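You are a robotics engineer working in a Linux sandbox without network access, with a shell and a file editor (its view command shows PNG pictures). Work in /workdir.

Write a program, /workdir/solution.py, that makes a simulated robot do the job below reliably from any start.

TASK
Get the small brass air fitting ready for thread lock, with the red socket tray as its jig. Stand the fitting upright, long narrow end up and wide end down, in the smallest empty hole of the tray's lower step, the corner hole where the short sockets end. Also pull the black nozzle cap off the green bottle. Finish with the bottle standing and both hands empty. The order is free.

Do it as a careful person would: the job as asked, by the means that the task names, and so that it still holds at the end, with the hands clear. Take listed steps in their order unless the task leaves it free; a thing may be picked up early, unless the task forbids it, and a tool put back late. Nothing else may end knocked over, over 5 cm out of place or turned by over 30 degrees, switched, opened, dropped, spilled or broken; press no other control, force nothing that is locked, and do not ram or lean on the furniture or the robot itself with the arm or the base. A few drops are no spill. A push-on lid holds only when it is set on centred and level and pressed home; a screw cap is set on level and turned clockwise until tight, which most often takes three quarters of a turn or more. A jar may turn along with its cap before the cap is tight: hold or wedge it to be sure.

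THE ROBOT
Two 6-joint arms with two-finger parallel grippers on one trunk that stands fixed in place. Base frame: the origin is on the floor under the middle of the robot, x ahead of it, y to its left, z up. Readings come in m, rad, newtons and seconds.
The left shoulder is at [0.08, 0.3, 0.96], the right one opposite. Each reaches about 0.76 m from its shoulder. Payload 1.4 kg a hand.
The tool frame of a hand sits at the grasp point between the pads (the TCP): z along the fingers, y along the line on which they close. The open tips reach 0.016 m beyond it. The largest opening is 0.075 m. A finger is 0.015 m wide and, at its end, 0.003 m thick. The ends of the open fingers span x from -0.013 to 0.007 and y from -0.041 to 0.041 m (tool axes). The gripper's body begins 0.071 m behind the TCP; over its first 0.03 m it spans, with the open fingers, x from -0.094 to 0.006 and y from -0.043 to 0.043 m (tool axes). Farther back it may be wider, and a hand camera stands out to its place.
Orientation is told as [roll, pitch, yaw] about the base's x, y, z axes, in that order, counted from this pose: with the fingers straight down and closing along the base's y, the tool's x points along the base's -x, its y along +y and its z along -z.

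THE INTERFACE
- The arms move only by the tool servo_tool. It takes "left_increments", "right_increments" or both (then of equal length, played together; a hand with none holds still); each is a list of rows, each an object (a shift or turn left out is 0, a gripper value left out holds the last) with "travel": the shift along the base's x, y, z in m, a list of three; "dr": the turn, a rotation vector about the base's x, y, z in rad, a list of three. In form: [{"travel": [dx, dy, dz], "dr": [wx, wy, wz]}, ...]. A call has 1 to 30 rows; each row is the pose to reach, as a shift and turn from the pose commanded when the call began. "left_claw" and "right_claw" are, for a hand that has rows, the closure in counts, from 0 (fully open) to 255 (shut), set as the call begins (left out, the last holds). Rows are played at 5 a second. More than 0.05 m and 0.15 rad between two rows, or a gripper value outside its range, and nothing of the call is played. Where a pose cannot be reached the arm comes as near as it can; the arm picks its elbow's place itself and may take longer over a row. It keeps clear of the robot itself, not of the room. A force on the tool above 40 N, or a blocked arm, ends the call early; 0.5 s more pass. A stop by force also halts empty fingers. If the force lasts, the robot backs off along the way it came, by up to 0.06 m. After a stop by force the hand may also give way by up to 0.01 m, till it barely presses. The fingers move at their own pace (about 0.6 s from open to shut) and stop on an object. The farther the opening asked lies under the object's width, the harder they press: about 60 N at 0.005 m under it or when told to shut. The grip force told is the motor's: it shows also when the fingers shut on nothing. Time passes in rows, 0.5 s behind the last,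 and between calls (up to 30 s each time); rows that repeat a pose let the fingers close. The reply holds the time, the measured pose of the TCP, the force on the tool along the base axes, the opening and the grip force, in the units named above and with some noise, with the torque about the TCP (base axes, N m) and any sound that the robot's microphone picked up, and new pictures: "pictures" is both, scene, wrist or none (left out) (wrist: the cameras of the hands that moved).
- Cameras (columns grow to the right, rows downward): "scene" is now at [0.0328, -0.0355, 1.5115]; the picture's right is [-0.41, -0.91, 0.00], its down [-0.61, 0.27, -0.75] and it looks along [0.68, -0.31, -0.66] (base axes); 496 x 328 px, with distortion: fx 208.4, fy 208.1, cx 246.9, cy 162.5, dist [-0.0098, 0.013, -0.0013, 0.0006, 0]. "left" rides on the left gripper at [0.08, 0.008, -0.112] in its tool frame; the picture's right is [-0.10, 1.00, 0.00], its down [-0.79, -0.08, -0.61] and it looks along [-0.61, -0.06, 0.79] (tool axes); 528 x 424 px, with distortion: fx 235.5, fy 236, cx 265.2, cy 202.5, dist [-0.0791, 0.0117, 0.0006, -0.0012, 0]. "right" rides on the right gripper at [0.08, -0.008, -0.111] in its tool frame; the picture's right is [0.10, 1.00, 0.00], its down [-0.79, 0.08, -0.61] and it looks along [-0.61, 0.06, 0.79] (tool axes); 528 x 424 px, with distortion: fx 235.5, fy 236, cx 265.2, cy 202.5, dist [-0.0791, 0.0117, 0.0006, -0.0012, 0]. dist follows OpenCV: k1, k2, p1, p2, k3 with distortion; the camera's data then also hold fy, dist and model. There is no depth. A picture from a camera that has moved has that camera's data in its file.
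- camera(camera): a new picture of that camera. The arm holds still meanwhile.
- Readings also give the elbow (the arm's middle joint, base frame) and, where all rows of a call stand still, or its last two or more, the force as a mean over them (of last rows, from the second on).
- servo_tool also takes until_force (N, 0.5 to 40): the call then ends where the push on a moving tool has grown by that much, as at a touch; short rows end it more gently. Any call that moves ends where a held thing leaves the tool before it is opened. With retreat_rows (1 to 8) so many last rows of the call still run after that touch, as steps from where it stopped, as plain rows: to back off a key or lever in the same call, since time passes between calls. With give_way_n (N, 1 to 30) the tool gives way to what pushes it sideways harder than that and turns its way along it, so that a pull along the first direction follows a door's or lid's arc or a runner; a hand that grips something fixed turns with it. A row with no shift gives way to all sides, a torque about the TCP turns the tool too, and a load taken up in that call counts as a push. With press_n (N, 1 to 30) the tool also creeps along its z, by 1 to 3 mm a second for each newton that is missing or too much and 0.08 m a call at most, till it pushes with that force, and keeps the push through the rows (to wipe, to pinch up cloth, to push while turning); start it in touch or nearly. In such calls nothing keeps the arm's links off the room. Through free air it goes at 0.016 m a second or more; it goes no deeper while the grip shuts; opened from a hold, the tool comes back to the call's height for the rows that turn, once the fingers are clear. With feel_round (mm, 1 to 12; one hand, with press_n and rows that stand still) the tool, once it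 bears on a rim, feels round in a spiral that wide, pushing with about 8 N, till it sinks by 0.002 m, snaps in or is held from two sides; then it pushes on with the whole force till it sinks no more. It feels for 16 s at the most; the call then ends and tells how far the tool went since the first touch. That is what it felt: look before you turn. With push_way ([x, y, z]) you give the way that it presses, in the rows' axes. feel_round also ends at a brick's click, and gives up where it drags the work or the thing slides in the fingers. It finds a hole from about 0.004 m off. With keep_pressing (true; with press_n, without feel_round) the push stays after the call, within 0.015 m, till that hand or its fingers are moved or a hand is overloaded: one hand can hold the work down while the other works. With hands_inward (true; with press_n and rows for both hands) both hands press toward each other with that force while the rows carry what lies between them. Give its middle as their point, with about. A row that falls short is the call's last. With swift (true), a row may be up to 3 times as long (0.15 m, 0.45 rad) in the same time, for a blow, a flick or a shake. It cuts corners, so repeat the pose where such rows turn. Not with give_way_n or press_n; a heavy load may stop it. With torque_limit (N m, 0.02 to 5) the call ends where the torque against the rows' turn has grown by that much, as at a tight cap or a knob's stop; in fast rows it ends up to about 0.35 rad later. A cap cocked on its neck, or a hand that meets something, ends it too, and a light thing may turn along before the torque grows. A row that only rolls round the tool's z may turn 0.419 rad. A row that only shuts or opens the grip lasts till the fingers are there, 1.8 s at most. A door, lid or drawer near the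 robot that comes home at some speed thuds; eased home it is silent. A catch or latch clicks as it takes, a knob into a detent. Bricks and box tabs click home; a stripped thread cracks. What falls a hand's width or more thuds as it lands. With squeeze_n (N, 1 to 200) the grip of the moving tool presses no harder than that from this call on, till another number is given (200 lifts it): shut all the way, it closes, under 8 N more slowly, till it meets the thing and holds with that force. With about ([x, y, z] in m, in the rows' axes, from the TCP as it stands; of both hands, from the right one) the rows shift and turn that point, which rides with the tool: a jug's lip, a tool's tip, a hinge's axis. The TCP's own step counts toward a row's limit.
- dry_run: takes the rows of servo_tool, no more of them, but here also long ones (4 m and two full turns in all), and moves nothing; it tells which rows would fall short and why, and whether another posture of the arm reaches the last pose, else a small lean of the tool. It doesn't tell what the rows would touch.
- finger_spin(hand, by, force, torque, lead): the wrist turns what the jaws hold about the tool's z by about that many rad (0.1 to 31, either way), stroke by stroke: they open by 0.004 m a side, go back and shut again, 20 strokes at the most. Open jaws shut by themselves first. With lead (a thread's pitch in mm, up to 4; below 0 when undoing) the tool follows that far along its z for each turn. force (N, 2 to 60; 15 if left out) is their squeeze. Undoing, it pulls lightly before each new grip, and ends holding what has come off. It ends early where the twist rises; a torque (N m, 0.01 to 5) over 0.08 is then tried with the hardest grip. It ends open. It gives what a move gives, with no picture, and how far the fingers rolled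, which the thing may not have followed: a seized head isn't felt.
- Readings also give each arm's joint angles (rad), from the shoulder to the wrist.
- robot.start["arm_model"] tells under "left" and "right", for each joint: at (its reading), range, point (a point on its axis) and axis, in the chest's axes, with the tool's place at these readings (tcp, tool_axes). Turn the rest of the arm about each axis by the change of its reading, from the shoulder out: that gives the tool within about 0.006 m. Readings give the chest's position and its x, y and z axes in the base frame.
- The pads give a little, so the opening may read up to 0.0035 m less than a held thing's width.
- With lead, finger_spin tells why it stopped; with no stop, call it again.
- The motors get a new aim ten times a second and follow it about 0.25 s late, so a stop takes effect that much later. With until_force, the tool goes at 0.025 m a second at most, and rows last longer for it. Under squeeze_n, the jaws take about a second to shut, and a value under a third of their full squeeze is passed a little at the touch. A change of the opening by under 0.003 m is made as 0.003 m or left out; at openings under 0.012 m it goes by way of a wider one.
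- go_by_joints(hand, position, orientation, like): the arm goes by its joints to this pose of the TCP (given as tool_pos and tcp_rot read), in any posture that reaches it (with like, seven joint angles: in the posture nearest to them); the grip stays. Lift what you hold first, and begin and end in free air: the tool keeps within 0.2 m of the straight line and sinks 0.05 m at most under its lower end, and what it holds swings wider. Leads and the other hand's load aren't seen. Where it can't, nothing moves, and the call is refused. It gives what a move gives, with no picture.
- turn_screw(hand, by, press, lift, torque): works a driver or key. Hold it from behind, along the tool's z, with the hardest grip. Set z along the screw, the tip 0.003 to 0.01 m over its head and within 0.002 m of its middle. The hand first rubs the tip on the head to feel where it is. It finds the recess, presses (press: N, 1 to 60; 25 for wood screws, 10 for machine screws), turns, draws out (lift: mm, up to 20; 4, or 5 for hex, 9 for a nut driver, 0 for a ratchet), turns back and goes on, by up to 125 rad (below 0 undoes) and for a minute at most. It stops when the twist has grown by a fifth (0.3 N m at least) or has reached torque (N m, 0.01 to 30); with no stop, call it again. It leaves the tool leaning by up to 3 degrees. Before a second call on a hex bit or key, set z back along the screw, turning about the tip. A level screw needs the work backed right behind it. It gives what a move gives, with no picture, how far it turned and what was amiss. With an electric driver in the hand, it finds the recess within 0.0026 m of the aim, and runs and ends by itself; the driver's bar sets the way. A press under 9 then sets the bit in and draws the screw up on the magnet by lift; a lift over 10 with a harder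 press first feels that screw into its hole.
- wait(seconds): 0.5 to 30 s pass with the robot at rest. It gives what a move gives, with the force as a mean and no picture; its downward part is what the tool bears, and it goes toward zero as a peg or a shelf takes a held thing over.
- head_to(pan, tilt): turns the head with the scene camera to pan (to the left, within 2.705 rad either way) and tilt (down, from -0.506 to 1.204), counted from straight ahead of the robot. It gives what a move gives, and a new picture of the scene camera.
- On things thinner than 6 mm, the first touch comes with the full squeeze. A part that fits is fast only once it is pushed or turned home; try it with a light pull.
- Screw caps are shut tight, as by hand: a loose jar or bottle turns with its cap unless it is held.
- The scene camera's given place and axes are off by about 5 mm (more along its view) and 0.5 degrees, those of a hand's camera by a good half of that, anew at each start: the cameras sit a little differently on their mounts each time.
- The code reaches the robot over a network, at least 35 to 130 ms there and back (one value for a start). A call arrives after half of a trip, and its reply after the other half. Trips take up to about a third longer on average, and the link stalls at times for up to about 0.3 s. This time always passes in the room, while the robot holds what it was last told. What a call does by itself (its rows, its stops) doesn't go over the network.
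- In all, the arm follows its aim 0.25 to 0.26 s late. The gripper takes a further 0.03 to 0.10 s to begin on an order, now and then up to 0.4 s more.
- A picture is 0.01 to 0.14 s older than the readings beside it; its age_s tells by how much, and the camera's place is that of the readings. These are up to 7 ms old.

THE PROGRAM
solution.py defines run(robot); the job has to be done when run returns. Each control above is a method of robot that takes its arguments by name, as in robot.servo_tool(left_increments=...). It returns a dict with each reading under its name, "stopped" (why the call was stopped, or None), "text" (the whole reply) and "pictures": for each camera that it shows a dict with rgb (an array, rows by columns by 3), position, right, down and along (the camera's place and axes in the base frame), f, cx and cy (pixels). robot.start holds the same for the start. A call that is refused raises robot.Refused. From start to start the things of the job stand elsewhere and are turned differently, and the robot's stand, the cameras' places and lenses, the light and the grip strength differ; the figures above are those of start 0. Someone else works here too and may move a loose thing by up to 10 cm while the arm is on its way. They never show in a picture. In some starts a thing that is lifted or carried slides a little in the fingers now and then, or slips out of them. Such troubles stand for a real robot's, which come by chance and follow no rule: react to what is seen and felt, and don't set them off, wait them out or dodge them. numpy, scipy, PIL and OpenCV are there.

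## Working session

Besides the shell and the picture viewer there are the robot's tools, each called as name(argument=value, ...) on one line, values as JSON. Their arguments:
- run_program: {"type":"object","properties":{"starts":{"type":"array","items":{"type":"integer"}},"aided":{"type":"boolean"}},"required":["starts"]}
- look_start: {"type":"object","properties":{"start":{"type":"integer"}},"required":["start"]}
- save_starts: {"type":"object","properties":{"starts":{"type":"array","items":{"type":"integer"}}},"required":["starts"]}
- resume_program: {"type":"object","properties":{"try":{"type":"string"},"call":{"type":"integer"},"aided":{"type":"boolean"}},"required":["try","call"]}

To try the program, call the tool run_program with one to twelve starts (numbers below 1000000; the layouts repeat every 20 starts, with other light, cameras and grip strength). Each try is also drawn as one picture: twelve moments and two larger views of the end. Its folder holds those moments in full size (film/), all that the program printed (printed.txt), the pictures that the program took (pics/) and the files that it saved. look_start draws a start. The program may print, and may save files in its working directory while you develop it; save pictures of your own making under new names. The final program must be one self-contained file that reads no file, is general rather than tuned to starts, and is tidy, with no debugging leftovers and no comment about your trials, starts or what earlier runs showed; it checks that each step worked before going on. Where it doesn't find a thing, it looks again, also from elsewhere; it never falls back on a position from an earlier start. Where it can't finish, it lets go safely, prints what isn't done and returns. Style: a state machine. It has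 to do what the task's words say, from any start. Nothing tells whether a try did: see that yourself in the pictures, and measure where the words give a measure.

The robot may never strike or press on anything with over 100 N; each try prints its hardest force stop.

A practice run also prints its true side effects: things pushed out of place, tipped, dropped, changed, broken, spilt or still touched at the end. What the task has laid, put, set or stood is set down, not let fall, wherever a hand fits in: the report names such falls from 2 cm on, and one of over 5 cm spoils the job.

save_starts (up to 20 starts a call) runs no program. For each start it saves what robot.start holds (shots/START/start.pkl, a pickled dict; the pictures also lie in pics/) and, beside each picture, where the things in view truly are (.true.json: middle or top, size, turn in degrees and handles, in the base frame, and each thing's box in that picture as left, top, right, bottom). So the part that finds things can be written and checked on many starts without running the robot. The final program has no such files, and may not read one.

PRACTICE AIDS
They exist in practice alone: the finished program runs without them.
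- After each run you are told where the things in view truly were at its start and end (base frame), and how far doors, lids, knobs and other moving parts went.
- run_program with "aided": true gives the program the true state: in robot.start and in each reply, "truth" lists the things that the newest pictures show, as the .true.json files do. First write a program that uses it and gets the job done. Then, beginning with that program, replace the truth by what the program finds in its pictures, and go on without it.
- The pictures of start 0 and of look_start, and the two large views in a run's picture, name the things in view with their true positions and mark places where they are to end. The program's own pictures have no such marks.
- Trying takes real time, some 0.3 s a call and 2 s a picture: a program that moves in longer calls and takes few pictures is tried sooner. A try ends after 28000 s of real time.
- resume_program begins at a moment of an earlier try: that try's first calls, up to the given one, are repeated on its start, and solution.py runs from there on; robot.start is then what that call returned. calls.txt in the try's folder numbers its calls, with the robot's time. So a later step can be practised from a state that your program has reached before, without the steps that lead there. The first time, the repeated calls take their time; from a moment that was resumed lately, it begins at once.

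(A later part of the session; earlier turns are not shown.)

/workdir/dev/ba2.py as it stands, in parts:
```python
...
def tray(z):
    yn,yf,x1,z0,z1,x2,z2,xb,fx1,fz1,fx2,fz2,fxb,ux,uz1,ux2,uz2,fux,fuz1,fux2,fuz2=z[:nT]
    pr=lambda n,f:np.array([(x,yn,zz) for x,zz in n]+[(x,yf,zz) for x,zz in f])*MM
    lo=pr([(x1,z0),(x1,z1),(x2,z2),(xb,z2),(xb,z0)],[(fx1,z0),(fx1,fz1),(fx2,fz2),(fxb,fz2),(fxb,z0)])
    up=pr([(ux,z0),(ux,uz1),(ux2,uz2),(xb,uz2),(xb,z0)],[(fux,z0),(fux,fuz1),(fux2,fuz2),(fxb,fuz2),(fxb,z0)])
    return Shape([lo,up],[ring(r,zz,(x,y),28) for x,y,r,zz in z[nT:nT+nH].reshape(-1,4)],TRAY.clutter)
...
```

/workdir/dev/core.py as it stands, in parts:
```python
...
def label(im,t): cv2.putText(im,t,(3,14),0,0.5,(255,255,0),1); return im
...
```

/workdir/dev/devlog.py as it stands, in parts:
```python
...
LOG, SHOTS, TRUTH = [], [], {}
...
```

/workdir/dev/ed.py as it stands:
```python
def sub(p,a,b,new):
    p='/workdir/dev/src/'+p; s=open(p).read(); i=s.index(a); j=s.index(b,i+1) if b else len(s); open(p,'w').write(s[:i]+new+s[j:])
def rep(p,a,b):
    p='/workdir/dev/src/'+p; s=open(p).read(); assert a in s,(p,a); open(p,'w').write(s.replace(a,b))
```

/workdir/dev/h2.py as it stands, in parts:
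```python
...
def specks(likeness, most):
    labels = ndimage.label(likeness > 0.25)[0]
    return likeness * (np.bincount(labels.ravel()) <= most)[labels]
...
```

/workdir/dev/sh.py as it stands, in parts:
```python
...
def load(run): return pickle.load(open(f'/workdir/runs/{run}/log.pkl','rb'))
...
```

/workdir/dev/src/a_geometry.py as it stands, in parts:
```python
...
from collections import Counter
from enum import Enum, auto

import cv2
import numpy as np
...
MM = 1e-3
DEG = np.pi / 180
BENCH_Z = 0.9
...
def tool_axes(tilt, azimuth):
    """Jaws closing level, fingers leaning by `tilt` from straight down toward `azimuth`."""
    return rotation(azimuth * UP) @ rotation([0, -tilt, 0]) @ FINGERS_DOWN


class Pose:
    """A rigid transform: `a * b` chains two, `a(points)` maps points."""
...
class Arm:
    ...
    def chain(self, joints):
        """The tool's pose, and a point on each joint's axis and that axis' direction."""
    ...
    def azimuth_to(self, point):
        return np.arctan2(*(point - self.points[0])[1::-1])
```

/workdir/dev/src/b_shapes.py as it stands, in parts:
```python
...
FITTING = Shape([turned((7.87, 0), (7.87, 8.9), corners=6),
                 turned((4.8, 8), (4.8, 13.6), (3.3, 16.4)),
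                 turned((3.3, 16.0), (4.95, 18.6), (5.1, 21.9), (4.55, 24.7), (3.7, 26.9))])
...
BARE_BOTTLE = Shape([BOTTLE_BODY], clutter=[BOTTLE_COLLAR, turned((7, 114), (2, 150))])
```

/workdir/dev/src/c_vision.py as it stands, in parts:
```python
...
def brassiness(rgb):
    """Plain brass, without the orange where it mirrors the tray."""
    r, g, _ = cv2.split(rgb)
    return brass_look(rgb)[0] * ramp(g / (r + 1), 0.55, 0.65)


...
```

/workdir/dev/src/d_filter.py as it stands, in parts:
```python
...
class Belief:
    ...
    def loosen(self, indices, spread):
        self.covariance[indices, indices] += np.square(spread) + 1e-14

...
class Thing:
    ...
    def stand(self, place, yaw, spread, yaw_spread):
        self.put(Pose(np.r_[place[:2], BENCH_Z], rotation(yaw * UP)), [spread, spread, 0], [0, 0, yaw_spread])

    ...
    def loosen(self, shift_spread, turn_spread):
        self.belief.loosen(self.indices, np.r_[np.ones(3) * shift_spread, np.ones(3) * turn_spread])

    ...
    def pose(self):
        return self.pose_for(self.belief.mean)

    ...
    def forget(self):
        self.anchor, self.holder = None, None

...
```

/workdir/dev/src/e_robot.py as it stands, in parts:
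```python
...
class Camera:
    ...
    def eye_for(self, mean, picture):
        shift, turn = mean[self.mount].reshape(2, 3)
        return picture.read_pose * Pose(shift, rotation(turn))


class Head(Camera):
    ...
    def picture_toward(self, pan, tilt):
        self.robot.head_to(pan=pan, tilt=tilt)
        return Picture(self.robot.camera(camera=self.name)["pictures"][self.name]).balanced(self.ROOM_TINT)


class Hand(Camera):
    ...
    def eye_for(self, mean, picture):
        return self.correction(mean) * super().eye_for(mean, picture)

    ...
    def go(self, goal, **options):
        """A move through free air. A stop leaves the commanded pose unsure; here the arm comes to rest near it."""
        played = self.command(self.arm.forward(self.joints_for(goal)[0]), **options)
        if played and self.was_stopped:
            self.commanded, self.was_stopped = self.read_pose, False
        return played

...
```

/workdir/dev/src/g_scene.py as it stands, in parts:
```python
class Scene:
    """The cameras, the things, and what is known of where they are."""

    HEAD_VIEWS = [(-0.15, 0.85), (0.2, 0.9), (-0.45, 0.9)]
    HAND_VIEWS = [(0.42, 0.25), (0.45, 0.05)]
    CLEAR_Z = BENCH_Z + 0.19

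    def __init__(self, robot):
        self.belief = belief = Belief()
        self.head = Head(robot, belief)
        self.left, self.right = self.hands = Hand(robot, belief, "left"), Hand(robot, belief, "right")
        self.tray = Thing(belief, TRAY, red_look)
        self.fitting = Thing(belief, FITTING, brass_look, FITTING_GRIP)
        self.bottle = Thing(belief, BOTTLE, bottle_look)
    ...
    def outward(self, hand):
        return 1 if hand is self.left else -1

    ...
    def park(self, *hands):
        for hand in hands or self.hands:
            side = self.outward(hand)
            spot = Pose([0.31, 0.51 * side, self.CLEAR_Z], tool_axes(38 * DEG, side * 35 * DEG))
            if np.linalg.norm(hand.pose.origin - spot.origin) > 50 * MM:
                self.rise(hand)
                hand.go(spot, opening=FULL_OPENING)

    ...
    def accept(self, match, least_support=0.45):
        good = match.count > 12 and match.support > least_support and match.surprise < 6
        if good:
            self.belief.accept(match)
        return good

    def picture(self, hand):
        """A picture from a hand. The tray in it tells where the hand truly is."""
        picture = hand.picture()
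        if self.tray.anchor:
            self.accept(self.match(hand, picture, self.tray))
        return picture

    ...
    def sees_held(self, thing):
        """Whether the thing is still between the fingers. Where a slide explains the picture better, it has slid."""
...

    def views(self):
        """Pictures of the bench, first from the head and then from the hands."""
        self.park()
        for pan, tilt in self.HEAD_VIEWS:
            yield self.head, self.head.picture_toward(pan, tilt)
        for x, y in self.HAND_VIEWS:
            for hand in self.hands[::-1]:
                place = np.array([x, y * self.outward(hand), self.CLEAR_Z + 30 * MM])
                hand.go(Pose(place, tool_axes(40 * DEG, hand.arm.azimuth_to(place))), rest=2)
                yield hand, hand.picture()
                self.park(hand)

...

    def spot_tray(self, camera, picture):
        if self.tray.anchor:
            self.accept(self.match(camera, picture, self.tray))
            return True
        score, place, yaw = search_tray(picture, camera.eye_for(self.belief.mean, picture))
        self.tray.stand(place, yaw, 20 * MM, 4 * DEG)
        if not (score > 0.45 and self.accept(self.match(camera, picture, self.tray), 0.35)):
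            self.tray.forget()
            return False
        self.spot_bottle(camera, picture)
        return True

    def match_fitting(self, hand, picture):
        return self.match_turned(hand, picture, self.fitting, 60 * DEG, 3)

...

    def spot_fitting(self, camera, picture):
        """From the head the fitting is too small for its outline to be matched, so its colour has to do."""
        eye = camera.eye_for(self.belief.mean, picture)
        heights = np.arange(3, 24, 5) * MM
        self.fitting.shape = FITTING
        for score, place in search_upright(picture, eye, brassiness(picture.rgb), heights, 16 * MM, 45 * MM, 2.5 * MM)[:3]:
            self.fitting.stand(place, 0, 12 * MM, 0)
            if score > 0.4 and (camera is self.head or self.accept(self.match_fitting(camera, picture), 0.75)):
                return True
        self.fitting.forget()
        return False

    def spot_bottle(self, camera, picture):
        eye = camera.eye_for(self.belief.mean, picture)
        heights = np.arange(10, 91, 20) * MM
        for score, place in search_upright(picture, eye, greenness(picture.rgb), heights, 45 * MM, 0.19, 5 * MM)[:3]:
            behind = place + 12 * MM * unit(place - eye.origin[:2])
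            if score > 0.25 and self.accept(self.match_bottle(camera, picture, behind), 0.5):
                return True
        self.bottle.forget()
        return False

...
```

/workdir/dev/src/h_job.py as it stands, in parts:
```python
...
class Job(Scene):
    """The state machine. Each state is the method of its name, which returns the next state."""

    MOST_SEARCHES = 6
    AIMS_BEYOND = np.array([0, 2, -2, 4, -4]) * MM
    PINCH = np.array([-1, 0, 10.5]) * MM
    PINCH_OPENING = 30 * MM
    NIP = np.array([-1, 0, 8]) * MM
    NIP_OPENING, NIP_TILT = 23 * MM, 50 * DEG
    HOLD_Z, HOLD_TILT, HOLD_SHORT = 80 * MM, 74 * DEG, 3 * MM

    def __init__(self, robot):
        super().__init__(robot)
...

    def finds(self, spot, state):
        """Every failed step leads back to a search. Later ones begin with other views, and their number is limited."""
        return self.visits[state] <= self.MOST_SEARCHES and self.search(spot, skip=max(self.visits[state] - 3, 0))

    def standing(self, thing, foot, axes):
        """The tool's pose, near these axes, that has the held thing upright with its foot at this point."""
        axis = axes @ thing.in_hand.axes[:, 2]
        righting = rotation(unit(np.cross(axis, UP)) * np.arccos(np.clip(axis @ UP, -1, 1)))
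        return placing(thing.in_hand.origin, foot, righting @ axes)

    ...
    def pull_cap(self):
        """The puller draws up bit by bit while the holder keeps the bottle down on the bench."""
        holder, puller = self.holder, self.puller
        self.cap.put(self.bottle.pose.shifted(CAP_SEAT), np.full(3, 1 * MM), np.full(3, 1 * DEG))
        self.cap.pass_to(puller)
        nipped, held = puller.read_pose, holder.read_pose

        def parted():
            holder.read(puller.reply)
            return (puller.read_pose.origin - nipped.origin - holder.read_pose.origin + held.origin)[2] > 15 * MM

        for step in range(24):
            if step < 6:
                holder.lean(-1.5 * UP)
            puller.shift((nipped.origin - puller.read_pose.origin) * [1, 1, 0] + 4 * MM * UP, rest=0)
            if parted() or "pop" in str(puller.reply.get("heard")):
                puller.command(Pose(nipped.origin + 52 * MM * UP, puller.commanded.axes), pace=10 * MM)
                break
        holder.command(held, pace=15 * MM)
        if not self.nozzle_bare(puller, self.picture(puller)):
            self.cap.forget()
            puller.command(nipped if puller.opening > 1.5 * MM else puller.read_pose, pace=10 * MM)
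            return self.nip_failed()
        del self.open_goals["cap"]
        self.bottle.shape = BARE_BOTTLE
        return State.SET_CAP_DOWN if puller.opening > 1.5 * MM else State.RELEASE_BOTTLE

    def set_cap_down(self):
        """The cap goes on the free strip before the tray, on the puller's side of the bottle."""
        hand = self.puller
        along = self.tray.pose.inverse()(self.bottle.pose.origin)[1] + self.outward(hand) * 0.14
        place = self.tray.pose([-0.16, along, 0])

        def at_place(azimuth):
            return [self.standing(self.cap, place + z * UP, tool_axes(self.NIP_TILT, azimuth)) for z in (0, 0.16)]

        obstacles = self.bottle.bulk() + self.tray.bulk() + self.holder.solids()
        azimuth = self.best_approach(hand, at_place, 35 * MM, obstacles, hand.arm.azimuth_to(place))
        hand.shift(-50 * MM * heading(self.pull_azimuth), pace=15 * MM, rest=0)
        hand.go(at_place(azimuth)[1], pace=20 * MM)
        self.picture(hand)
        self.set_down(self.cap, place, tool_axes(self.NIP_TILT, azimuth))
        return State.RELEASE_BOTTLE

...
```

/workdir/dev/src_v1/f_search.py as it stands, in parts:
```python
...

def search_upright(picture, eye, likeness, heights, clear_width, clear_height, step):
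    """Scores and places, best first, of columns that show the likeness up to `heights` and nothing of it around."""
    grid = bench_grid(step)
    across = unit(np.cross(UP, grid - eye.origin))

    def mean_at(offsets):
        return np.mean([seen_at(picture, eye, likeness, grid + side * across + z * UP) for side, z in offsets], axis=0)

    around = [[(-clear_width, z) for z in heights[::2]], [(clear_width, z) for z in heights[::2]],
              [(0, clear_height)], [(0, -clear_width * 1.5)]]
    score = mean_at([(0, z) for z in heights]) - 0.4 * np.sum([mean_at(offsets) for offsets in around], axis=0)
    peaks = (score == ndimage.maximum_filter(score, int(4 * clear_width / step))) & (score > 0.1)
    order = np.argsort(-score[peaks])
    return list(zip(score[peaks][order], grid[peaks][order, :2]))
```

```bash
cd /workdir/dev; cp -r src src_v2; cat > /tmp/e1.py <<'EOF'
import sys; sys.path.insert(0,'/workdir/dev')
from ed import *
rep('h_job.py','np.array([0, 2, -2, 4, -4]) * MM','np.array([1, 3, -1, 5, -3]) * MM')
rep('f_search.py','def search_upright(','''def specks(likeness, most_pixels):
    """The likeness without its larger patches."""
    labels = ndimage.label(likeness > 0.25)[0]
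    return likeness * (np.bincount(labels.ravel()) <= most_pixels)[labels]


def search_upright(''')
sub('g_scene.py','    def spot_fitting(','    def spot_bottle(','''    def spot_fitting(self, camera, picture):
        """From the head the fitting is too small to be matched, so a speck of its colour near the tray has to do."""
        eye = camera.eye_for(self.belief.mean, picture)
        brass = specks(brassiness(picture.rgb), (picture.focal[0] * 32 * MM / (eye.origin[2] - BENCH_Z)) ** 2)
        found = search_upright(picture, eye, brass, np.arange(3, 24, 5) * MM, 16 * MM, 45 * MM, 2.5 * MM)
        found.sort(key=lambda speck: 0.5 * np.linalg.norm(speck[1] - self.tray.pose.origin[:2]) - speck[0])
        self.fitting.shape = FITTING
        for score, place in found[:3]:
            self.fitting.stand(place, 0, 12 * MM, 0)
            if score > 0.3 and (camera is self.head or self.accept(self.match_fitting(camera, picture), 0.75)):
                return True
        self.fitting.forget()
        return False

''')
EOF
python3 /tmp/e1.py; cat core.py | head -20; cat reach.py | head -30
```

```text
import glob,pickle
for f in sorted(glob.glob('/workdir/dev/src/*.py')): exec(compile(open(f).read(),f,'exec'))
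from PIL import Image
np.set_printoptions(precision=4,suppress=True,linewidth=170)
def overlay(picture,items,box=None,z=3,flip=True):
    """items: (shape,pose in camera frame,hiding,look or None)"""
    im=cv2.resize(np.uint8(picture.rgb),None,fx=z,fy=z,interpolation=cv2.INTER_CUBIC)
    for shape,pose,hiding,look in items:
        P,N=outline(picture,shape,pose,hiding,2.5)
        if not len(P): continue
        px=picture.project(P); ok=np.ones(len(P),bool)
        if look:
            off,ok=find_edges(*look(picture.rgb),px,N,2); ok&=np.abs(off)<1.1
        for p,o in zip(px,ok): cv2.circle(im,tuple(np.int32(((p+.5)*z-.5).round())),1,(0,255,0) if o else (0,255,255),-1)
    if box is not None:
        b=np.int32(np.array(box)*z); im=np.pad(im,((600,600),(600,600),(0,0)))[b[1]+600:b[3]+600,b[0]+600:b[2]+600]
    return im[::-1,::-1].copy() if flip else im
def sheet(ims,cols,out='/workdir/pics/m.png'):
    h=max(i.shape[0] for i in ims);w=max(i.shape[1] for i in ims)
    M=np.zeros((h*((len(ims)+cols-1)//cols),w*cols,3),np.uint8)
from core import *
import json
st=pickle.load(open('../shots/0/start.pkl','rb')); A={k:Arm(st,k) for k in ('left','right')}
for s in range(20):
    T={}
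    for f in glob.glob(f'../shots/{s}/pics/*.true.json'):
        for t in json.load(open(f))['things']: T[t['name']]=t
    b=np.array(T['thread lock bottle']['centre']); out=f"{s} {b[:2]} yaw {T['thread lock bottle']['yaw']%180:.0f}"
    for k,arm in A.items():
        a0=arm.azimuth_to(b); out+=f' | {k[0]} rad {a0/DEG:.0f}'
        for nm,tilt,z,pt in (('H72',72,0.972,[-3,0,0]),('P48',48,1.035,[-1,0,9])):
            ok=[]
            for d in range(-70,71,5):
                R=tool_axes(tilt*DEG,a0+d*DEG); p=np.r_[b[:2],z]-R@pt*MM
                q,r=arm.inverse(Pose(p,R),arm.rest)
                if r and q[2]>0.6: ok.append(round(a0/DEG+d))
            out+=f' {nm} {(min(ok),max(ok)) if ok else None}'
    print(out)
```

```bash
cd /workdir/dev; cat > /tmp/e2.py <<'EOF'
import sys; sys.path.insert(0,'/workdir/dev')
from ed import *
sub('g_scene.py','    def views(self):','    def spot_tray(','''    def head_views(self):
        for pan, tilt in self.HEAD_VIEWS:
            yield self.head, self.head.picture_toward(pan, tilt)

    def hand_views(self):
        for x, y in self.HAND_VIEWS:
            for hand in self.hands[::-1]:
                place = np.array([x, y * self.outward(hand), self.CLEAR_Z + 10 * MM])
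                hand.go(Pose(place, tool_axes(30 * DEG, hand.arm.azimuth_to(place))), rest=2)
                yield hand, hand.picture()
                self.park(hand)

    def search(self, spot, hands_first=False):
        """Goes through the views of the head and of the hands till `spot` finds its thing in one."""
        self.park()
        views = [self.hand_views(), self.head_views()] if hands_first else [self.head_views(), self.hand_views()]
        return any(self.spot_tray(*view) and spot(*view) for view in chain(*views))

''')
rep('g_scene.py','HAND_VIEWS = [(0.42, 0.25), (0.45, 0.05)]','HAND_VIEWS = [(0.35, 0.25), (0.35, 0.08)]')
rep('g_scene.py','CLEAR_Z = BENCH_Z + 0.19','CLEAR_Z = BENCH_Z + 0.21')
rep('a_geometry.py','from enum import Enum, auto\n','from enum import Enum, auto\nfrom itertools import chain\n')
sub('h_job.py','    def finds(','    def standing(','''    def finds(self, spot, state):
        """Every failed step leads back to a search. Some of the later ones begin elsewhere, and their number is limited."""
        visit = self.visits[state]
        return visit <= self.MOST_SEARCHES and self.search(spot, hands_first=visit > 2 and visit % 2 == 1)

''')
rep('h_job.py','''        self.bottle.shape = BARE_BOTTLE
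''','''        self.bottle.shape = BARE_BOTTLE
        self.cap.loosen(np.array([3, 0.5, 3]) * MM, 3 * DEG)
''')
rep('h_job.py','''        hand.go(at_place(azimuth)[1], pace=20 * MM)
        self.picture(hand)
''','''        hand.go(at_place(azimuth)[1], pace=20 * MM)
        self.sees_held(self.cap)
''')
EOF
python3 /tmp/e2.py; grep -n "def chain\|self.chain" src/*.py; ./build.sh devlog.py devjob.py
```

```text
src/a_geometry.py:117:    def chain(self, joints):
src/a_geometry.py:128:        return self.chain(joints)[0]
src/a_geometry.py:132:        _, points, directions = self.chain(joints)
src/a_geometry.py:138:            tool, points, directions = self.chain(joints)
```

run_program(starts=[17,18,19,14,15,16,2012,2133,2244,2367,2471,2586])

```text
start 17: the program ran to its end; ended at 176 s after 130 calls; force stops 0; side effects: none; picture: runs/014_start17/film.png
truly, at the start (base frame, m): brass air fitting middle [0.512, -0.294, 0.913], turned 139.0 degrees; red tray front row 1/4 hole top [0.637, -0.226, 0.904], turned -105.0 degrees; thread lock bottle middle [0.481, 0.048, 0.975], turned 8.0 degrees; nozzle cap middle [0.481, 0.048, 1.039], turned 8.0 degrees; short socket middle [0.643, -0.206, 0.917], turned -111.0 degrees; short socket middle [0.649, -0.186, 0.917], turned -131.0 degrees; grease brush middle [0.491, 0.622, 0.903], turned -82.0 degrees; short socket middle [0.654, -0.166, 0.917], turned -107.0 degrees; short socket middle [0.66, -0.145, 0.917], turned -139.0 degrees; short socket middle [0.668, -0.124, 0.918], turned -35.0 degrees; short socket middle [0.675, -0.1, 0.918], turned -109.0 degrees; large drive adapter middle [0.743, -0.274, 0.922], turned -62.0 degrees; short socket middle [0.683, -0.074, 0.918],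 turned -105.0 degrees; short socket middle [0.751, -0.255, 0.917], turned -152.0 degrees
truly, at the end (base frame, m): red tray front row 1/4 hole top [0.637, -0.226, 0.904], turned -105.0 degrees; thread lock bottle middle [0.48, 0.046, 0.975], turned 8.0 degrees; grease brush middle [0.491, 0.622, 0.903], turned -82.0 degrees; hand ratchet middle [0.6, 0.668, 0.91], turned -90.0 degrees; tester hex middle [0.503, -0.838, 0.95], turned to 0.0 degrees (shut 0.0, open 60.0); red peak pointer middle [0.548, -0.817, 0.946], turned to 0.0 degrees (shut 0.0, open 62.0)
truly, parts that move: tester hex turns from 0 (shut) to 60 (open) degrees: 0 at the start, 0 to 0 on the way, 0 at the end; red peak pointer turns from 0 (shut) to 62 (open) degrees: 0 at the start, 0 to 0 on the way, 0 at the end; hand ratchet drive square turns from 0 (shut) to 360 (open) degrees: -0 at the start, -0 to -0 on the way, -0 at the end
FINDf REACf GRIPf CARRf INSEf RELEf CHECf FINDb PLANh HOLDb NIP_c PULLc SET_d RELEb CHECb | Done.

start 18: the program ran to its end; ended at 187 s after 149 calls; force stops 0; side effects: none; picture: runs/014_start18/film.png
truly, at the start (base frame, m): brass air fitting middle [0.477, -0.269, 0.913], turned -41.0 degrees; red tray front row 1/4 hole top [0.587, -0.076, 0.904], turned -105.0 degrees; thread lock bottle middle [0.51, 0.229, 0.975], turned 86.0 degrees; nozzle cap middle [0.51, 0.229, 1.039], turned 86.0 degrees; tester hex middle [0.453, -0.688, 0.95], turned to 0.0 degrees (shut 0.0, open 60.0); red peak pointer middle [0.498, -0.667, 0.946], turned to 0.0 degrees (shut 0.0, open 62.0); short socket middle [0.641, 0.104, 0.918], turned -103.0 degrees; short socket middle [0.633, 0.076, 0.918], turned -105.0 degrees; short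 socket middle [0.625, 0.05, 0.918], turned -109.0 degrees; short socket middle [0.618, 0.026, 0.918], turned -35.0 degrees; deep socket middle [0.708, 0.179, 0.935], turned 95.0 degrees; deep socket middle [0.702, 0.158, 0.935], turned 25.0 degrees; deep socket middle [0.714, 0.2, 0.935], turned 15.0 degrees; socket tray middle [0.654, 0.082, 0.919], turned -105.0 degrees; deep socket middle [0.719, 0.22, 0.935], turned 45.0 degrees; deep socket middle [0.694, 0.136, 0.935], turned 65.0 degrees
truly, at the end (base frame, m): brass air fitting middle [0.586, -0.077, 0.917], turned -32.0 degrees; red tray front row 1/4 hole top [0.587, -0.076, 0.904], turned -105.0 degrees; thread lock bottle middle [0.507, 0.23, 0.975], turned 84.0 degrees; tester hex middle [0.453, -0.688, 0.95], turned to 0.0 degrees (shut 0.0, open 60.0); red peak pointer middle [0.498, -0.667, 0.946], turned to 0.0 degrees (shut 0.0, open 62.0); nozzle cap middle [0.548, 0.37, 0.925], turned 144.0 degrees
truly, parts that move: tester hex turns from 0 (shut) to 60 (open) degrees: 0 at the start, 0 to 0 on the way, 0 at the end; red peak pointer turns from 0 (shut) to 62 (open) degrees: 0 at the start, 0 to 0 on the way, 0 at the end
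FINDf REACf GRIPf CARRf INSEf RELEf CHECf FINDb PLANh HOLDb NIP_c PULLc SET_d RELEb CHECb | Done.

start 19: the program ran to its end; ended at 183 s after 136 calls; force stops 0; side effects: none; picture: runs/014_start19/film.png
truly, at the start (base frame, m): brass air fitting middle [0.509, -0.253, 0.913], turned -86.0 degrees; red tray front row 1/4 hole top [0.637, -0.126, 0.904], turned -105.0 degrees; thread lock bottle middle [0.553, 0.221, 0.975], turned 53.0 degrees; nozzle cap middle [0.553, 0.221, 1.039], turned 53.0 degrees; short socket middle [0.643, -0.106, 0.917], turned -111.0 degrees; short socket middle [0.649, -0.086, 0.917], turned -131.0 degrees; short socket middle [0.654, -0.066, 0.917], turned -107.0 degrees; short socket middle [0.66, -0.045, 0.917], turned -139.0 degrees
truly, at the end (base frame, m): red tray front row 1/4 hole top [0.637, -0.126, 0.904], turned -105.0 degrees; thread lock bottle middle [0.548, 0.222, 0.975], turned 66.0 degrees; tester hex middle [0.503, -0.738, 0.95], turned to 0.0 degrees (shut 0.0, open 60.0); grease brush middle [0.491, 0.722, 0.903], turned -82.0 degrees; red peak pointer middle [0.548, -0.717, 0.946], turned to 0.0 degrees (shut 0.0, open 62.0); nozzle cap middle [0.607, 0.352, 0.925], turned 141.0 degrees; hand ratchet middle [0.6, 0.768, 0.91], turned -90.0 degrees
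truly, parts that move: tester hex turns from 0 (shut) to 60 (open) degrees: 0 at the start, 0 to 0 on the way, 0 at the end; red peak pointer turns from 0 (shut) to 62 (open) degrees: 0 at the start, 0 to 0 on the way, 0 at the end
FINDf REACf GRIPf CARRf INSEf RELEf CHECf FINDb PLANh HOLDb NIP_c PULLc SET_d RELEb CHECb | Done.

start 14: the program ran to its end; ended at 192 s after 144 calls; force stops 0; side effects: none; picture: runs/014_start14/film.png
truly, at the start (base frame, m): brass air fitting middle [0.49, -0.328, 0.913], turned -85.0 degrees; red tray front row 1/4 hole top [0.637, -0.176, 0.904], turned -105.0 degrees; thread lock bottle middle [0.539, 0.058, 0.975], turned 2.0 degrees; nozzle cap middle [0.539, 0.058, 1.039], turned 2.0 degrees; short socket middle [0.643, -0.156, 0.917], turned -111.0 degrees; short socket middle [0.649, -0.136, 0.917], turned -131.0 degrees; short socket middle [0.654, -0.116, 0.917], turned -107.0 degrees; short socket middle [0.66, -0.095, 0.917], turned -139.0 degrees; short socket middle [0.668, -0.074, 0.918], turned -35.0 degrees; large drive adapter middle [0.743, -0.224, 0.922], turned -62.0 degrees; short socket middle [0.675, -0.05, 0.918], turned -109.0 degrees
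truly, at the end (base frame, m): red tray front row 1/4 hole top [0.637, -0.176, 0.904], turned -105.0 degrees; thread lock bottle middle [0.536, 0.06, 0.975], turned 2.0 degrees; grease brush middle [0.491, 0.672, 0.903], turned -82.0 degrees; tester hex middle [0.503, -0.788, 0.95], turned to 0.0 degrees (shut 0.0, open 60.0); red peak pointer middle [0.548, -0.767, 0.946], turned to 0.0 degrees (shut 0.0, open 62.0); hand ratchet middle [0.6, 0.718, 0.91], turned -90.0 degrees
truly, parts that move: tester hex turns from 0 (shut) to 60 (open) degrees: 0 at the start, 0 to 0 on the way, 0 at the end; red peak pointer turns from 0 (shut) to 62 (open) degrees: 0 at the start, 0 to 0 on the way, 0 at the end
FINDf REACf GRIPf CARRf INSEf RELEf CHECf FINDb PLANh HOLDb NIP_c PULLc SET_d RELEb CHECb | Done.

start 15: the program ran to its end; ended at 187 s after 142 calls; force stops 0; side effects: none; picture: runs/014_start15/film.png
truly, at the start (base frame, m): brass air fitting middle [0.48, -0.322, 0.913], turned 84.0 degrees; red tray front row 1/4 hole top [0.587, -0.176, 0.904], turned -105.0 degrees; thread lock bottle middle [0.43, -0.038, 0.975], turned 14.0 degrees; nozzle cap middle [0.43, -0.038, 1.039], turned 14.0 degrees; tester hex middle [0.453, -0.788, 0.95], turned to 0.0 degrees (shut 0.0, open 60.0); red peak pointer middle [0.498, -0.767, 0.946], turned to 0.0 degrees (shut 0.0, open 62.0); grease brush middle [0.441, 0.672, 0.903], turned -82.0 degrees
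truly, at the end (base frame, m): brass air fitting middle [0.586, -0.177, 0.917], turned 91.0 degrees; red tray front row 1/4 hole top [0.587, -0.176, 0.904], turned -105.0 degrees; thread lock bottle middle [0.428, -0.04, 0.975], turned 13.0 degrees; grease brush middle [0.441, 0.672, 0.903], turned -82.0 degrees; tester hex middle [0.453, -0.788, 0.95], turned to 0.0 degrees (shut 0.0, open 60.0); red peak pointer middle [0.498, -0.767, 0.946], turned to 0.0 degrees (shut 0.0, open 62.0); hand ratchet middle [0.55, 0.718, 0.91], turned -90.0 degrees; nozzle cap middle [0.434, -0.178, 0.925], turned -27.0 degrees; battery pack middle [0.68, 0.599, 0.921], turned 97.0 degrees
truly, parts that move: tester hex turns from 0 (shut) to 60 (open) degrees: 0 at the start, 0 to 0 on the way, 0 at the end; red peak pointer turns from 0 (shut) to 62 (open) degrees: 0 at the start, 0 to 0 on the way, 0 at the end; cordless ratchet trigger slides from 0 (shut) to 4 (open) mm: -0 at the start, -0 to -0 on the way, -0 at the end
FINDf REACf GRIPf CARRf INSEf RELEf CHECf FINDb PLANh HOLDb NIP_c PULLc SET_d RELEb CHECb | Done.

start 16: the program ran to its end; ended at 164 s after 116 calls; force stops 0; side effects: none; picture: runs/014_start16/film.png
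truly, at the start (base frame, m): red tray front row 1/4 hole top [0.637, -0.126, 0.904], turned -105.0 degrees; thread lock bottle middle [0.423, 0.143, 0.975], turned -65.0 degrees; nozzle cap middle [0.423, 0.143, 1.039], turned -65.0 degrees; short socket middle [0.643, -0.106, 0.917], turned -111.0 degrees; short socket middle [0.649, -0.086, 0.917], turned -131.0 degrees; short socket middle [0.654, -0.066, 0.917], turned -107.0 degrees; short socket middle [0.66, -0.045, 0.917], turned -139.0 degrees
truly, at the end (base frame, m): brass air fitting middle [0.636, -0.127, 0.917], turned -15.0 degrees; red tray front row 1/4 hole top [0.637, -0.126, 0.904], turned -105.0 degrees; thread lock bottle middle [0.419, 0.146, 0.975], turned -82.0 degrees; tester hex middle [0.503, -0.738, 0.95], turned to 0.0 degrees (shut 0.0, open 60.0); grease brush middle [0.491, 0.722, 0.903], turned -82.0 degrees; red peak pointer middle [0.548, -0.717, 0.946], turned to 0.0 degrees (shut 0.0, open 62.0); nozzle cap middle [0.571, 0.249, 0.925], turned -50.0 degrees; hand ratchet middle [0.6, 0.768, 0.91], turned -90.0 degrees
truly, parts that move: tester hex turns from 0 (shut) to 60 (open) degrees: 0 at the start, 0 to 0 on the way, 0 at the end; red peak pointer turns from 0 (shut) to 62 (open) degrees: 0 at the start, 0 to 0 on the way, 0 at the end
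FINDf REACf GRIPf CARRf INSEf RELEf CHECf FINDb PLANh HOLDb NIP_c PULLc SET_d RELEb CHECb | Done.

start 2012: the program ran to its end; ended at 185 s after 135 calls; force stops 0; side effects: none; picture: runs/014_start2012/film.png
truly, at the start (base frame, m): brass air fitting middle [0.586, -0.166, 0.913], turned -64.0 degrees; red tray front row 1/4 hole top [0.687, -0.126, 0.904], turned -105.0 degrees; thread lock bottle middle [0.514, 0.14, 0.975], turned 99.0 degrees; nozzle cap middle [0.514, 0.14, 1.039], turned 99.0 degrees; short socket middle [0.693, -0.106, 0.917], turned -111.0 degrees; short socket middle [0.699, -0.086, 0.917], turned -131.0 degrees
truly, at the end (base frame, m): red tray front row 1/4 hole top [0.687, -0.126, 0.904], turned -105.0 degrees; thread lock bottle middle [0.51, 0.14, 0.975], turned 93.0 degrees; grease brush middle [0.541, 0.722, 0.903], turned -82.0 degrees; tester hex middle [0.553, -0.738, 0.95], turned to 0.0 degrees (shut 0.0, open 60.0); red peak pointer middle [0.598, -0.717, 0.946], turned to 0.0 degrees (shut 0.0, open 62.0); nozzle cap middle [0.624, 0.256, 0.925], turned 136.0 degrees
truly, parts that move: tester hex turns from 0 (shut) to 60 (open) degrees: 0 at the start, 0 to 0 on the way, 0 at the end; red peak pointer turns from 0 (shut) to 62 (open) degrees: 0 at the start, 0 to 0 on the way, 0 at the end
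FINDf REACf GRIPf CARRf INSEf RELEf CHECf FINDb PLANh HOLDb NIP_c PULLc SET_d RELEb CHECb | Done.

start 2133: the program ran to its end; ended at 173 s after 136 calls; force stops 0; side effects: none; picture: runs/014_start2133/film.png
truly, at the start (base frame, m): brass air fitting middle [0.563, -0.274, 0.913], turned -125.0 degrees; red tray front row 1/4 hole top [0.687, -0.176, 0.904], turned -105.0 degrees; thread lock bottle middle [0.547, 0.112, 0.975], turned -178.0 degrees; nozzle cap middle [0.547, 0.112, 1.039], turned -178.0 degrees; short socket middle [0.693, -0.156, 0.917], turned -111.0 degrees; short socket middle [0.699, -0.136, 0.917], turned -131.0 degrees; grease brush middle [0.541, 0.672, 0.903], turned -82.0 degrees; short socket middle [0.704, -0.116, 0.917], turned -107.0 degrees
truly, at the end (base frame, m): red tray front row 1/4 hole top [0.687, -0.176, 0.904], turned -105.0 degrees; thread lock bottle middle [0.545, 0.112, 0.975], turned -178.0 degrees; grease brush middle [0.541, 0.672, 0.903], turned -82.0 degrees; tester hex middle [0.553, -0.788, 0.95], turned to 0.0 degrees (shut 0.0, open 60.0); red peak pointer middle [0.598, -0.767, 0.946], turned to 0.0 degrees (shut 0.0, open 62.0); hand ratchet middle [0.65, 0.718, 0.91], turned -90.0 degrees
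truly, parts that move: tester hex turns from 0 (shut) to 60 (open) degrees: 0 at the start, 0 to 0 on the way, 0 at the end; red peak pointer turns from 0 (shut) to 62 (open) degrees: 0 at the start, 0 to 0 on the way, 0 at the end
FINDf REACf GRIPf CARRf INSEf RELEf CHECf FINDb PLANh HOLDb NIP_c PULLc SET_d RELEb CHECb | Done.

start 2244: the program ran to its end; ended at 189 s after 137 calls; force stops 0; side effects: none; picture: runs/014_start2244/film.png
truly, at the start (base frame, m): brass air fitting middle [0.531, -0.05, 0.913], turned -43.0 degrees; red tray front row 1/4 hole top [0.587, 0.024, 0.904], turned -105.0 degrees; thread lock bottle middle [0.37, 0.197, 0.975], turned 8.0 degrees; nozzle cap middle [0.37, 0.197, 1.039], turned 8.0 degrees; tester hex middle [0.453, -0.588, 0.95], turned to 0.0 degrees (shut 0.0, open 60.0); red peak pointer middle [0.498, -0.567, 0.946], turned to 0.0 degrees (shut 0.0, open 62.0); short socket middle [0.641, 0.204, 0.918], turned -103.0 degrees; short socket middle [0.633, 0.176, 0.918], turned -105.0 degrees; short socket middle [0.625, 0.15, 0.918], turned -109.0 degrees; short socket middle [0.618, 0.126, 0.918], turned -35.0 degrees; short socket middle [0.61, 0.105, 0.917], turned -139.0 degrees; short socket middle [0.604, 0.084, 0.917], turned -107.0 degrees; socket tray middle [0.654, 0.182, 0.919], turned -105.0 degrees; short socket middle [0.599, 0.064, 0.917], turned -131.0 degrees; short socket middle [0.593, 0.044, 0.917], turned -111.0 degrees; deep socket middle [0.678, 0.185, 0.935], turned -113.0 degrees
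truly, at the end (base frame, m): brass air fitting middle [0.586, 0.023, 0.917], turned -63.0 degrees; red tray front row 1/4 hole top [0.587, 0.024, 0.904], turned -105.0 degrees; thread lock bottle middle [0.366, 0.2, 0.975], turned 8.0 degrees; tester hex middle [0.453, -0.588, 0.95], turned to 0.0 degrees (shut 0.0, open 60.0); red peak pointer middle [0.498, -0.567, 0.946], turned to 0.0 degrees (shut 0.0, open 62.0); nozzle cap middle [0.505, 0.309, 0.925], turned 48.0 degrees
truly, parts that move: tester hex turns from 0 (shut) to 60 (open) degrees: 0 at the start, 0 to 0 on the way, 0 at the end; red peak pointer turns from 0 (shut) to 62 (open) degrees: 0 at the start, 0 to 0 on the way, 0 at the end
FINDf REACf GRIPf CARRf INSEf RELEf CHECf FINDb PLANh HOLDb NIP_c PULLc SET_d RELEb CHECb | Done.

start 2367: the program ran to its end; ended at 202 s after 169 calls; force stops 0; side effects: none; picture: runs/014_start2367/film.png
truly, at the start (base frame, m): brass air fitting middle [0.537, -0.047, 0.913], turned -104.0 degrees; red tray front row 1/4 hole top [0.587, 0.024, 0.904], turned -105.0 degrees; thread lock bottle middle [0.524, 0.161, 0.975], turned -89.0 degrees; nozzle cap middle [0.524, 0.161, 1.039], turned -89.0 degrees; tester hex middle [0.453, -0.588, 0.95], turned to 0.0 degrees (shut 0.0, open 60.0); red peak pointer middle [0.498, -0.567, 0.946], turned to 0.0 degrees (shut 0.0, open 62.0); short socket middle [0.641, 0.204, 0.918], turned -103.0 degrees; short socket middle [0.633, 0.176, 0.918], turned -105.0 degrees; short socket middle [0.625, 0.15, 0.918], turned -109.0 degrees; short socket middle [0.618, 0.126, 0.918], turned -35.0 degrees; short socket middle [0.61, 0.105, 0.917], turned -139.0 degrees; short socket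 middle [0.604, 0.084, 0.917], turned -107.0 degrees; socket tray middle [0.654, 0.182, 0.919], turned -105.0 degrees; short socket middle [0.599, 0.064, 0.917], turned -131.0 degrees; deep socket middle [0.678, 0.185, 0.935], turned -113.0 degrees; deep socket middle [0.669, 0.158, 0.935], turned -85.0 degrees
truly, at the end (base frame, m): brass air fitting middle [0.586, 0.023, 0.917], turned -125.0 degrees; red tray front row 1/4 hole top [0.587, 0.024, 0.904], turned -105.0 degrees; thread lock bottle middle [0.519, 0.163, 0.975], turned -93.0 degrees; tester hex middle [0.453, -0.588, 0.95], turned to 0.0 degrees (shut 0.0, open 60.0); red peak pointer middle [0.498, -0.567, 0.946], turned to 0.0 degrees (shut 0.0, open 62.0); nozzle cap middle [0.498, 0.313, 0.925], turned -44.0 degrees
truly, parts that move: tester hex turns from 0 (shut) to 60 (open) degrees: 0 at the start, 0 to 0 on the way, 0 at the end; red peak pointer turns from 0 (shut) to 62 (open) degrees: 0 at the start, 0 to 0 on the way, 0 at the end
FINDf REACf GRIPf CARRf INSEf RELEf CHECf FINDb PLANh HOLDb NIP_c PULLc SET_d RELEb CHECb | Done.

start 2471: the program ran to its end; ended at 191 s after 140 calls; force stops 0; side effects: none; picture: runs/014_start2471/film.png
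truly, at the start (base frame, m): brass air fitting middle [0.536, -0.206, 0.913], turned 138.0 degrees; red tray front row 1/4 hole top [0.637, -0.076, 0.904], turned -105.0 degrees; thread lock bottle middle [0.497, 0.274, 0.975], turned -2.0 degrees; nozzle cap middle [0.497, 0.274, 1.039], turned -2.0 degrees; short socket middle [0.643, -0.056, 0.917], turned -111.0 degrees; short socket middle [0.649, -0.036, 0.917], turned -131.0 degrees; short socket middle [0.691, 0.104, 0.918], turned -103.0 degrees; tester hex middle [0.503, -0.688, 0.95], turned to 0.0 degrees (shut 0.0, open 60.0); short socket middle [0.683, 0.076, 0.918], turned -105.0 degrees; red peak pointer middle [0.548, -0.667, 0.946], turned to 0.0 degrees (shut 0.0, open 62.0); short socket middle [0.675, 0.05, 0.918], turned -109.0 degrees
truly, at the end (base frame, m): red tray front row 1/4 hole top [0.637, -0.076, 0.904], turned -105.0 degrees; thread lock bottle middle [0.498, 0.276, 0.975], turned -1.0 degrees; tester hex middle [0.503, -0.688, 0.95], turned to 0.0 degrees (shut 0.0, open 60.0); red peak pointer middle [0.548, -0.667, 0.946], turned to 0.0 degrees (shut 0.0, open 62.0); nozzle cap middle [0.605, 0.393, 0.925], turned 56.0 degrees; grease brush middle [0.491, 0.772, 0.903], turned -82.0 degrees
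truly, parts that move: tester hex turns from 0 (shut) to 60 (open) degrees: 0 at the start, 0 to 0 on the way, 0 at the end; red peak pointer turns from 0 (shut) to 62 (open) degrees: 0 at the start, 0 to 0 on the way, 0 at the end
FINDf REACf GRIPf CARRf INSEf RELEf CHECf FINDb PLANh HOLDb NIP_c PULLc SET_d RELEb CHECb | Done.

start 2586: the program ran to its end; ended at 180 s after 129 calls; force stops 0; side effects: none; picture: runs/014_start2586/film.png
truly, at the start (base frame, m): brass air fitting middle [0.429, -0.33, 0.913], turned 138.0 degrees; red tray front row 1/4 hole top [0.637, -0.176, 0.904], turned -105.0 degrees; thread lock bottle middle [0.569, -0.071, 0.975], turned 103.0 degrees; tester hex middle [0.503, -0.788, 0.95], turned to 0.0 degrees (shut 0.0, open 60.0); red peak pointer middle [0.548, -0.767, 0.946], turned to 0.0 degrees (shut 0.0, open 62.0)
truly, at the end (base frame, m): brass air fitting middle [0.636, -0.176, 0.917], turned 148.0 degrees; red tray front row 1/4 hole top [0.637, -0.176, 0.904], turned -105.0 degrees; thread lock bottle middle [0.566, -0.072, 0.975], turned 92.0 degrees; grease brush middle [0.491, 0.672, 0.903], turned -82.0 degrees; tester hex middle [0.503, -0.788, 0.95], turned to 0.0 degrees (shut 0.0, open 60.0); red peak pointer middle [0.548, -0.767, 0.946], turned to 0.0 degrees (shut 0.0, open 62.0); hand ratchet middle [0.6, 0.718, 0.91], turned -90.0 degrees; nozzle cap middle [0.474, -0.186, 0.925], turned 62.0 degrees
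truly, parts that move: tester hex turns from 0 (shut) to 60 (open) degrees: 0 at the start, 0 to 0 on the way, 0 at the end; red peak pointer turns from 0 (shut) to 62 (open) degrees: 0 at the start, 0 to 0 on the way, 0 at the end
FINDf REACf GRIPf CARRf INSEf RELEf CHECf FINDb PLANh HOLDb NIP_c PULLc SET_d RELEb CHECb | Done.
```

View /workdir/runs/014_start17/film.png

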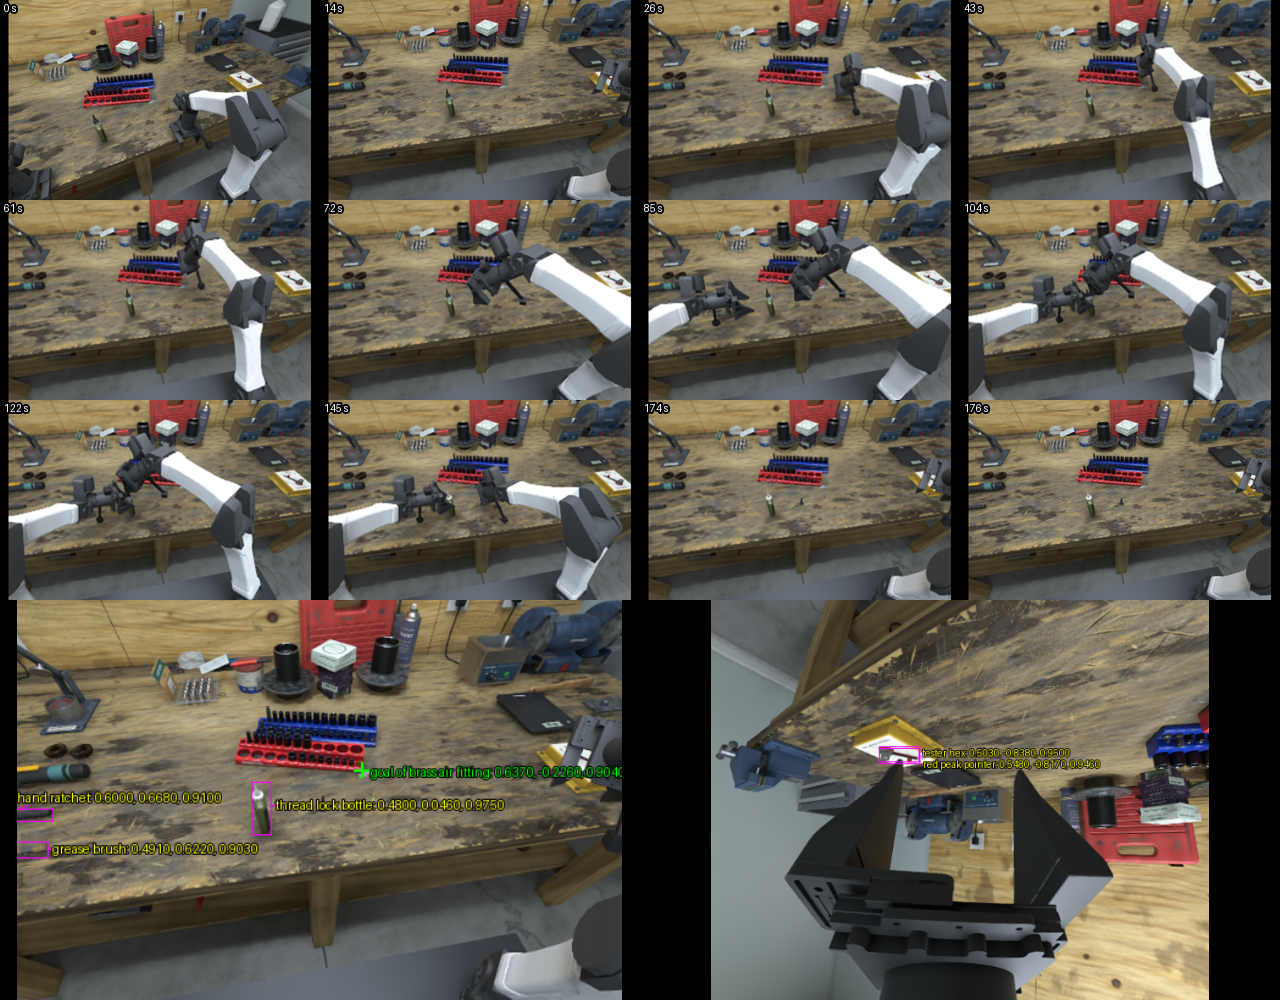

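```bash
cd /workdir/dev; python3 summ.py 014 v; ls ../runs/014_start17 ../runs/014_start17/film
```

```text
14     39deg tries [3.4] err  pop+14 True 1.0
         29 r fitting NO n20 s0.44 u0.5 b-0.2 est [-0.8 -0.8 44.3] tilt 0.7 inhand [-0.9  0.1  9.5] w 8.7
15     35deg tries [3.5] err  pop+12 True 1.0
16     41deg tries [4.4] err  pop+12 True 0.89
17     37deg tries [3.2] err  pop+15 True 1.0
18     37deg tries [4.6] err  pop+11 True 0.98
19     42deg tries [5.0] err  pop+8 True 1.0
2012   52deg tries [2.9] err  pop+13 True 1.0
2133   49deg tries [4.2] err  pop+3 True 1.0
         60 r fitting NO n14 s0.50 u0.4 b-0.2 est [-0.   0.  17.5] tilt 0.0
2244   49deg tries [4.4] err  pop+11 True 1.0
2367   48deg tries [4.3] err  pop+14 True 1.0
2471   46deg tries [3.4] err  pop+5 True 1.0
2586   39deg tries [2.7] err  pop+13 True 1.0
         71 r bottle NO n34 s0.44 u1.5 b-0.1 est [-67.9 102.8  75. ] tilt 0.2
../runs/014_start17:
calls.txt
film
film.png
log.pkl
pics
printed.txt
solution.py
trace.txt

../runs/014_start17/film:
00_0s.png
01_14s.png
02_26s.png
03_43s.png
04_61s.png
05_72s.png
06_85s.png
07_104s.png
08_122s.png
09_145s.png
10_174s.png
11_176s.png
```

```bash
cd /workdir/dev; cat sh.py; cat > moved.py <<'EOF'
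from sh import *
import os,re
for pre in sys.argv[1:]:
  for d in sorted(glob.glob(f'../runs/{pre}_*')):
    run=os.path.basename(d)
    if not os.path.exists(d+'/log.pkl'): continue
    try: LOG,SH=load(run)
    except Exception as e: continue
    last={}; out=[]
    for i,(n,k,r) in enumerate(LOG):
        cnt=Counter(t['name'] for t in r.get('truth',[]))
        for t in r.get('truth',[]):
            if 'centre' not in t or 'socket' in t['name'] and 'tray' not in t['name']: continue
            c=np.array(t['centre'])
            if t['name'] in last and t['name'] not in ('brass air fitting','nozzle cap') and np.linalg.norm(c-last[t['name']])>0.008: out.append((i,t['name'],np.round((c-last[t['name']])*1e3)))
            last[t['name']]=c
    print(run,out)
EOF
python3 moved.py 012 013 011 | cut -c1-200; for d in ../runs/014_*; do echo $d $(grep -m3 "fitting ok" $d/trace.txt | sed 's/.*est//' | cut -c1-24 | tr '\n' ' '); done
```

```text
from core import *
import sys
def load(run): return pickle.load(open(f'/workdir/runs/{run}/log.pkl','rb'))
def pic_of(LOG,s):
    p=Picture(LOG[s['call']][2]['pictures'][s['side']])
    return p.balanced(Head.ROOM_TINT) if s['side']=='scene' else p.balanced(Hand.GRIPPER_TINT,Hand.GRIPPER_IN_PICTURE)
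def last_shots(SHOTS):
    d={}
    for s in SHOTS: d[s['call']]=s
    return d
def poses(s): return {k:Pose(*s[k]) for k in ('tray','fitting','bottle','cap','hand') if k in s}
def hid_of(s):
    P=poses(s)
    if 'hand' not in P: return []
    fs=finger_shape(s['opening']); return contours([P['hand'](p) for p in fs.parts+fs.clutter])
def tile(LOG,s,centre,w,h,z,draw=('fitting','bottle','tray','cap','hand'),tag=''):
    pic=pic_of(LOG,s); P=poses(s); hid=hid_of(s); items=[]
    for k,sh,lk in (('tray',TRAY,red_look),('fitting',FITTING_HEAD if s['shapes']['fitting'] else FITTING,brass_look),('bottle',BARE_BOTTLE if s['shapes']['bottle'] else BOTTLE,bottle_look),('cap',CAP,bottle_look)):
        if k in P and k in draw: items.append((sh,P[k],hid,lk))
    if 'hand' in P and 'hand' in draw: items.append((finger_shape(s['opening']),P['hand'],[],dark_look))
    c=pic.centre if centre not in P else pic.project(P[centre]({'fitting':[0,0,.013],'bottle':[0,0,.08],'cap':[0,0,.025]}.get(centre,[0,0,0])))
    return label(overlay(pic,items,(c[0]-w,c[1]-h,c[0]+w,c[1]+h),z,flip=s['side']!='scene'),f"{tag} {s['call']} {s['tag']}")
if __name__=='__main__':
    # sh.py centre w h zoom cols draw run:call,call ...
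    centre,w,h,z,cols,draw=sys.argv[1],int(sys.argv[2]),int(sys.argv[3]),float(sys.argv[4]),int(sys.argv[5]),sys.argv[6]
    draw=[k for k in ('fitting','bottle','tray','cap','hand') if k[0] in draw]; ims=[]
    for a in sys.argv[7:]:
        run,calls=a.split(':'); LOG,SHOTS=load(run); L=last_shots(SHOTS)
        for c in calls.split(','): ims.append(tile(LOG,L[int(c)],centre,w,h,z,draw,run.split('start')[1]))
    sheet(ims,cols)
013_start1074 []
013_start112 []
013_start1195 []
013_start1216 []
013_start233 []
013_start344 []
013_start467 []
013_start586 []
013_start602 []
013_start725 []
013_start849 []
013_start951 []
011_start0 []
011_start1 []
011_start12 []
011_start13 []
011_start2 []
011_start3 []
011_start4 []
011_start5 []
011_start6 []
011_start7 [(132, 'thread lock bottle', array([-21.,  17.,   1.])), (133, 'thread lock bottle', array([ 13., -12.,   2.])), (146, 'thread lock bottle', array([ -2., -14.,  -3.]))]
011_start8 []
011_start9 []
../runs/014_start14 [-151.3 -156.6 13.5] [-150.5 -152.9 13.5] [-149.8 -152.8 13.5]
../runs/014_start15 [-107.3 -146.6 13.5] [-107.8 -145.4 13.5] [-107.7 -145.4 13.5]
../runs/014_start16 [-105.3 -160.6 13.5] [-104.7 -159.6 13.5] [-104.3 -159.7 13.5]
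../runs/014_start17 [-125. -70.6 13.5] [-124.9 -69.5 13.5] [-124.6 -69.6 13.5]
../runs/014_start18 [-107.8 -197.4 13.5] [-109.1 -195.9 13.5] [-109.1 -195.4 13.5]
../runs/014_start19 [-127.2 -129.8 13.5] [-127.2 -129. 13.5] [-127.2 -128.8 13.5]
../runs/014_start2012 [-102. -41.3 13.5] [-101.5 -40.4 13.5] [-101.5 -40.2 13.5]
../runs/014_start2133 [-124.3 -101.3 13.5] [-123.8 -100.8 13.5] [-123.8 -100.7 13.5]
../runs/014_start2244 [-56.1 -74.6 13.5] til [-56. -74.1 13.5] til [-55.9 -73.9 13.5] til
../runs/014_start2367 [-50.3 -71.6 13.5] til [-50.2 -71.1 13.5] til [-50.2 -71. 13.5] til
../runs/014_start2471 [-102.1 -130.1 13.5] [-102.6 -129.6 13.5] [-102.3 -129.4 13.5]
../runs/014_start2586 [-197.3 -163.2 13.5] [-198.5 -161.1 13.5] [-199.8 -160.1 13.5]
```

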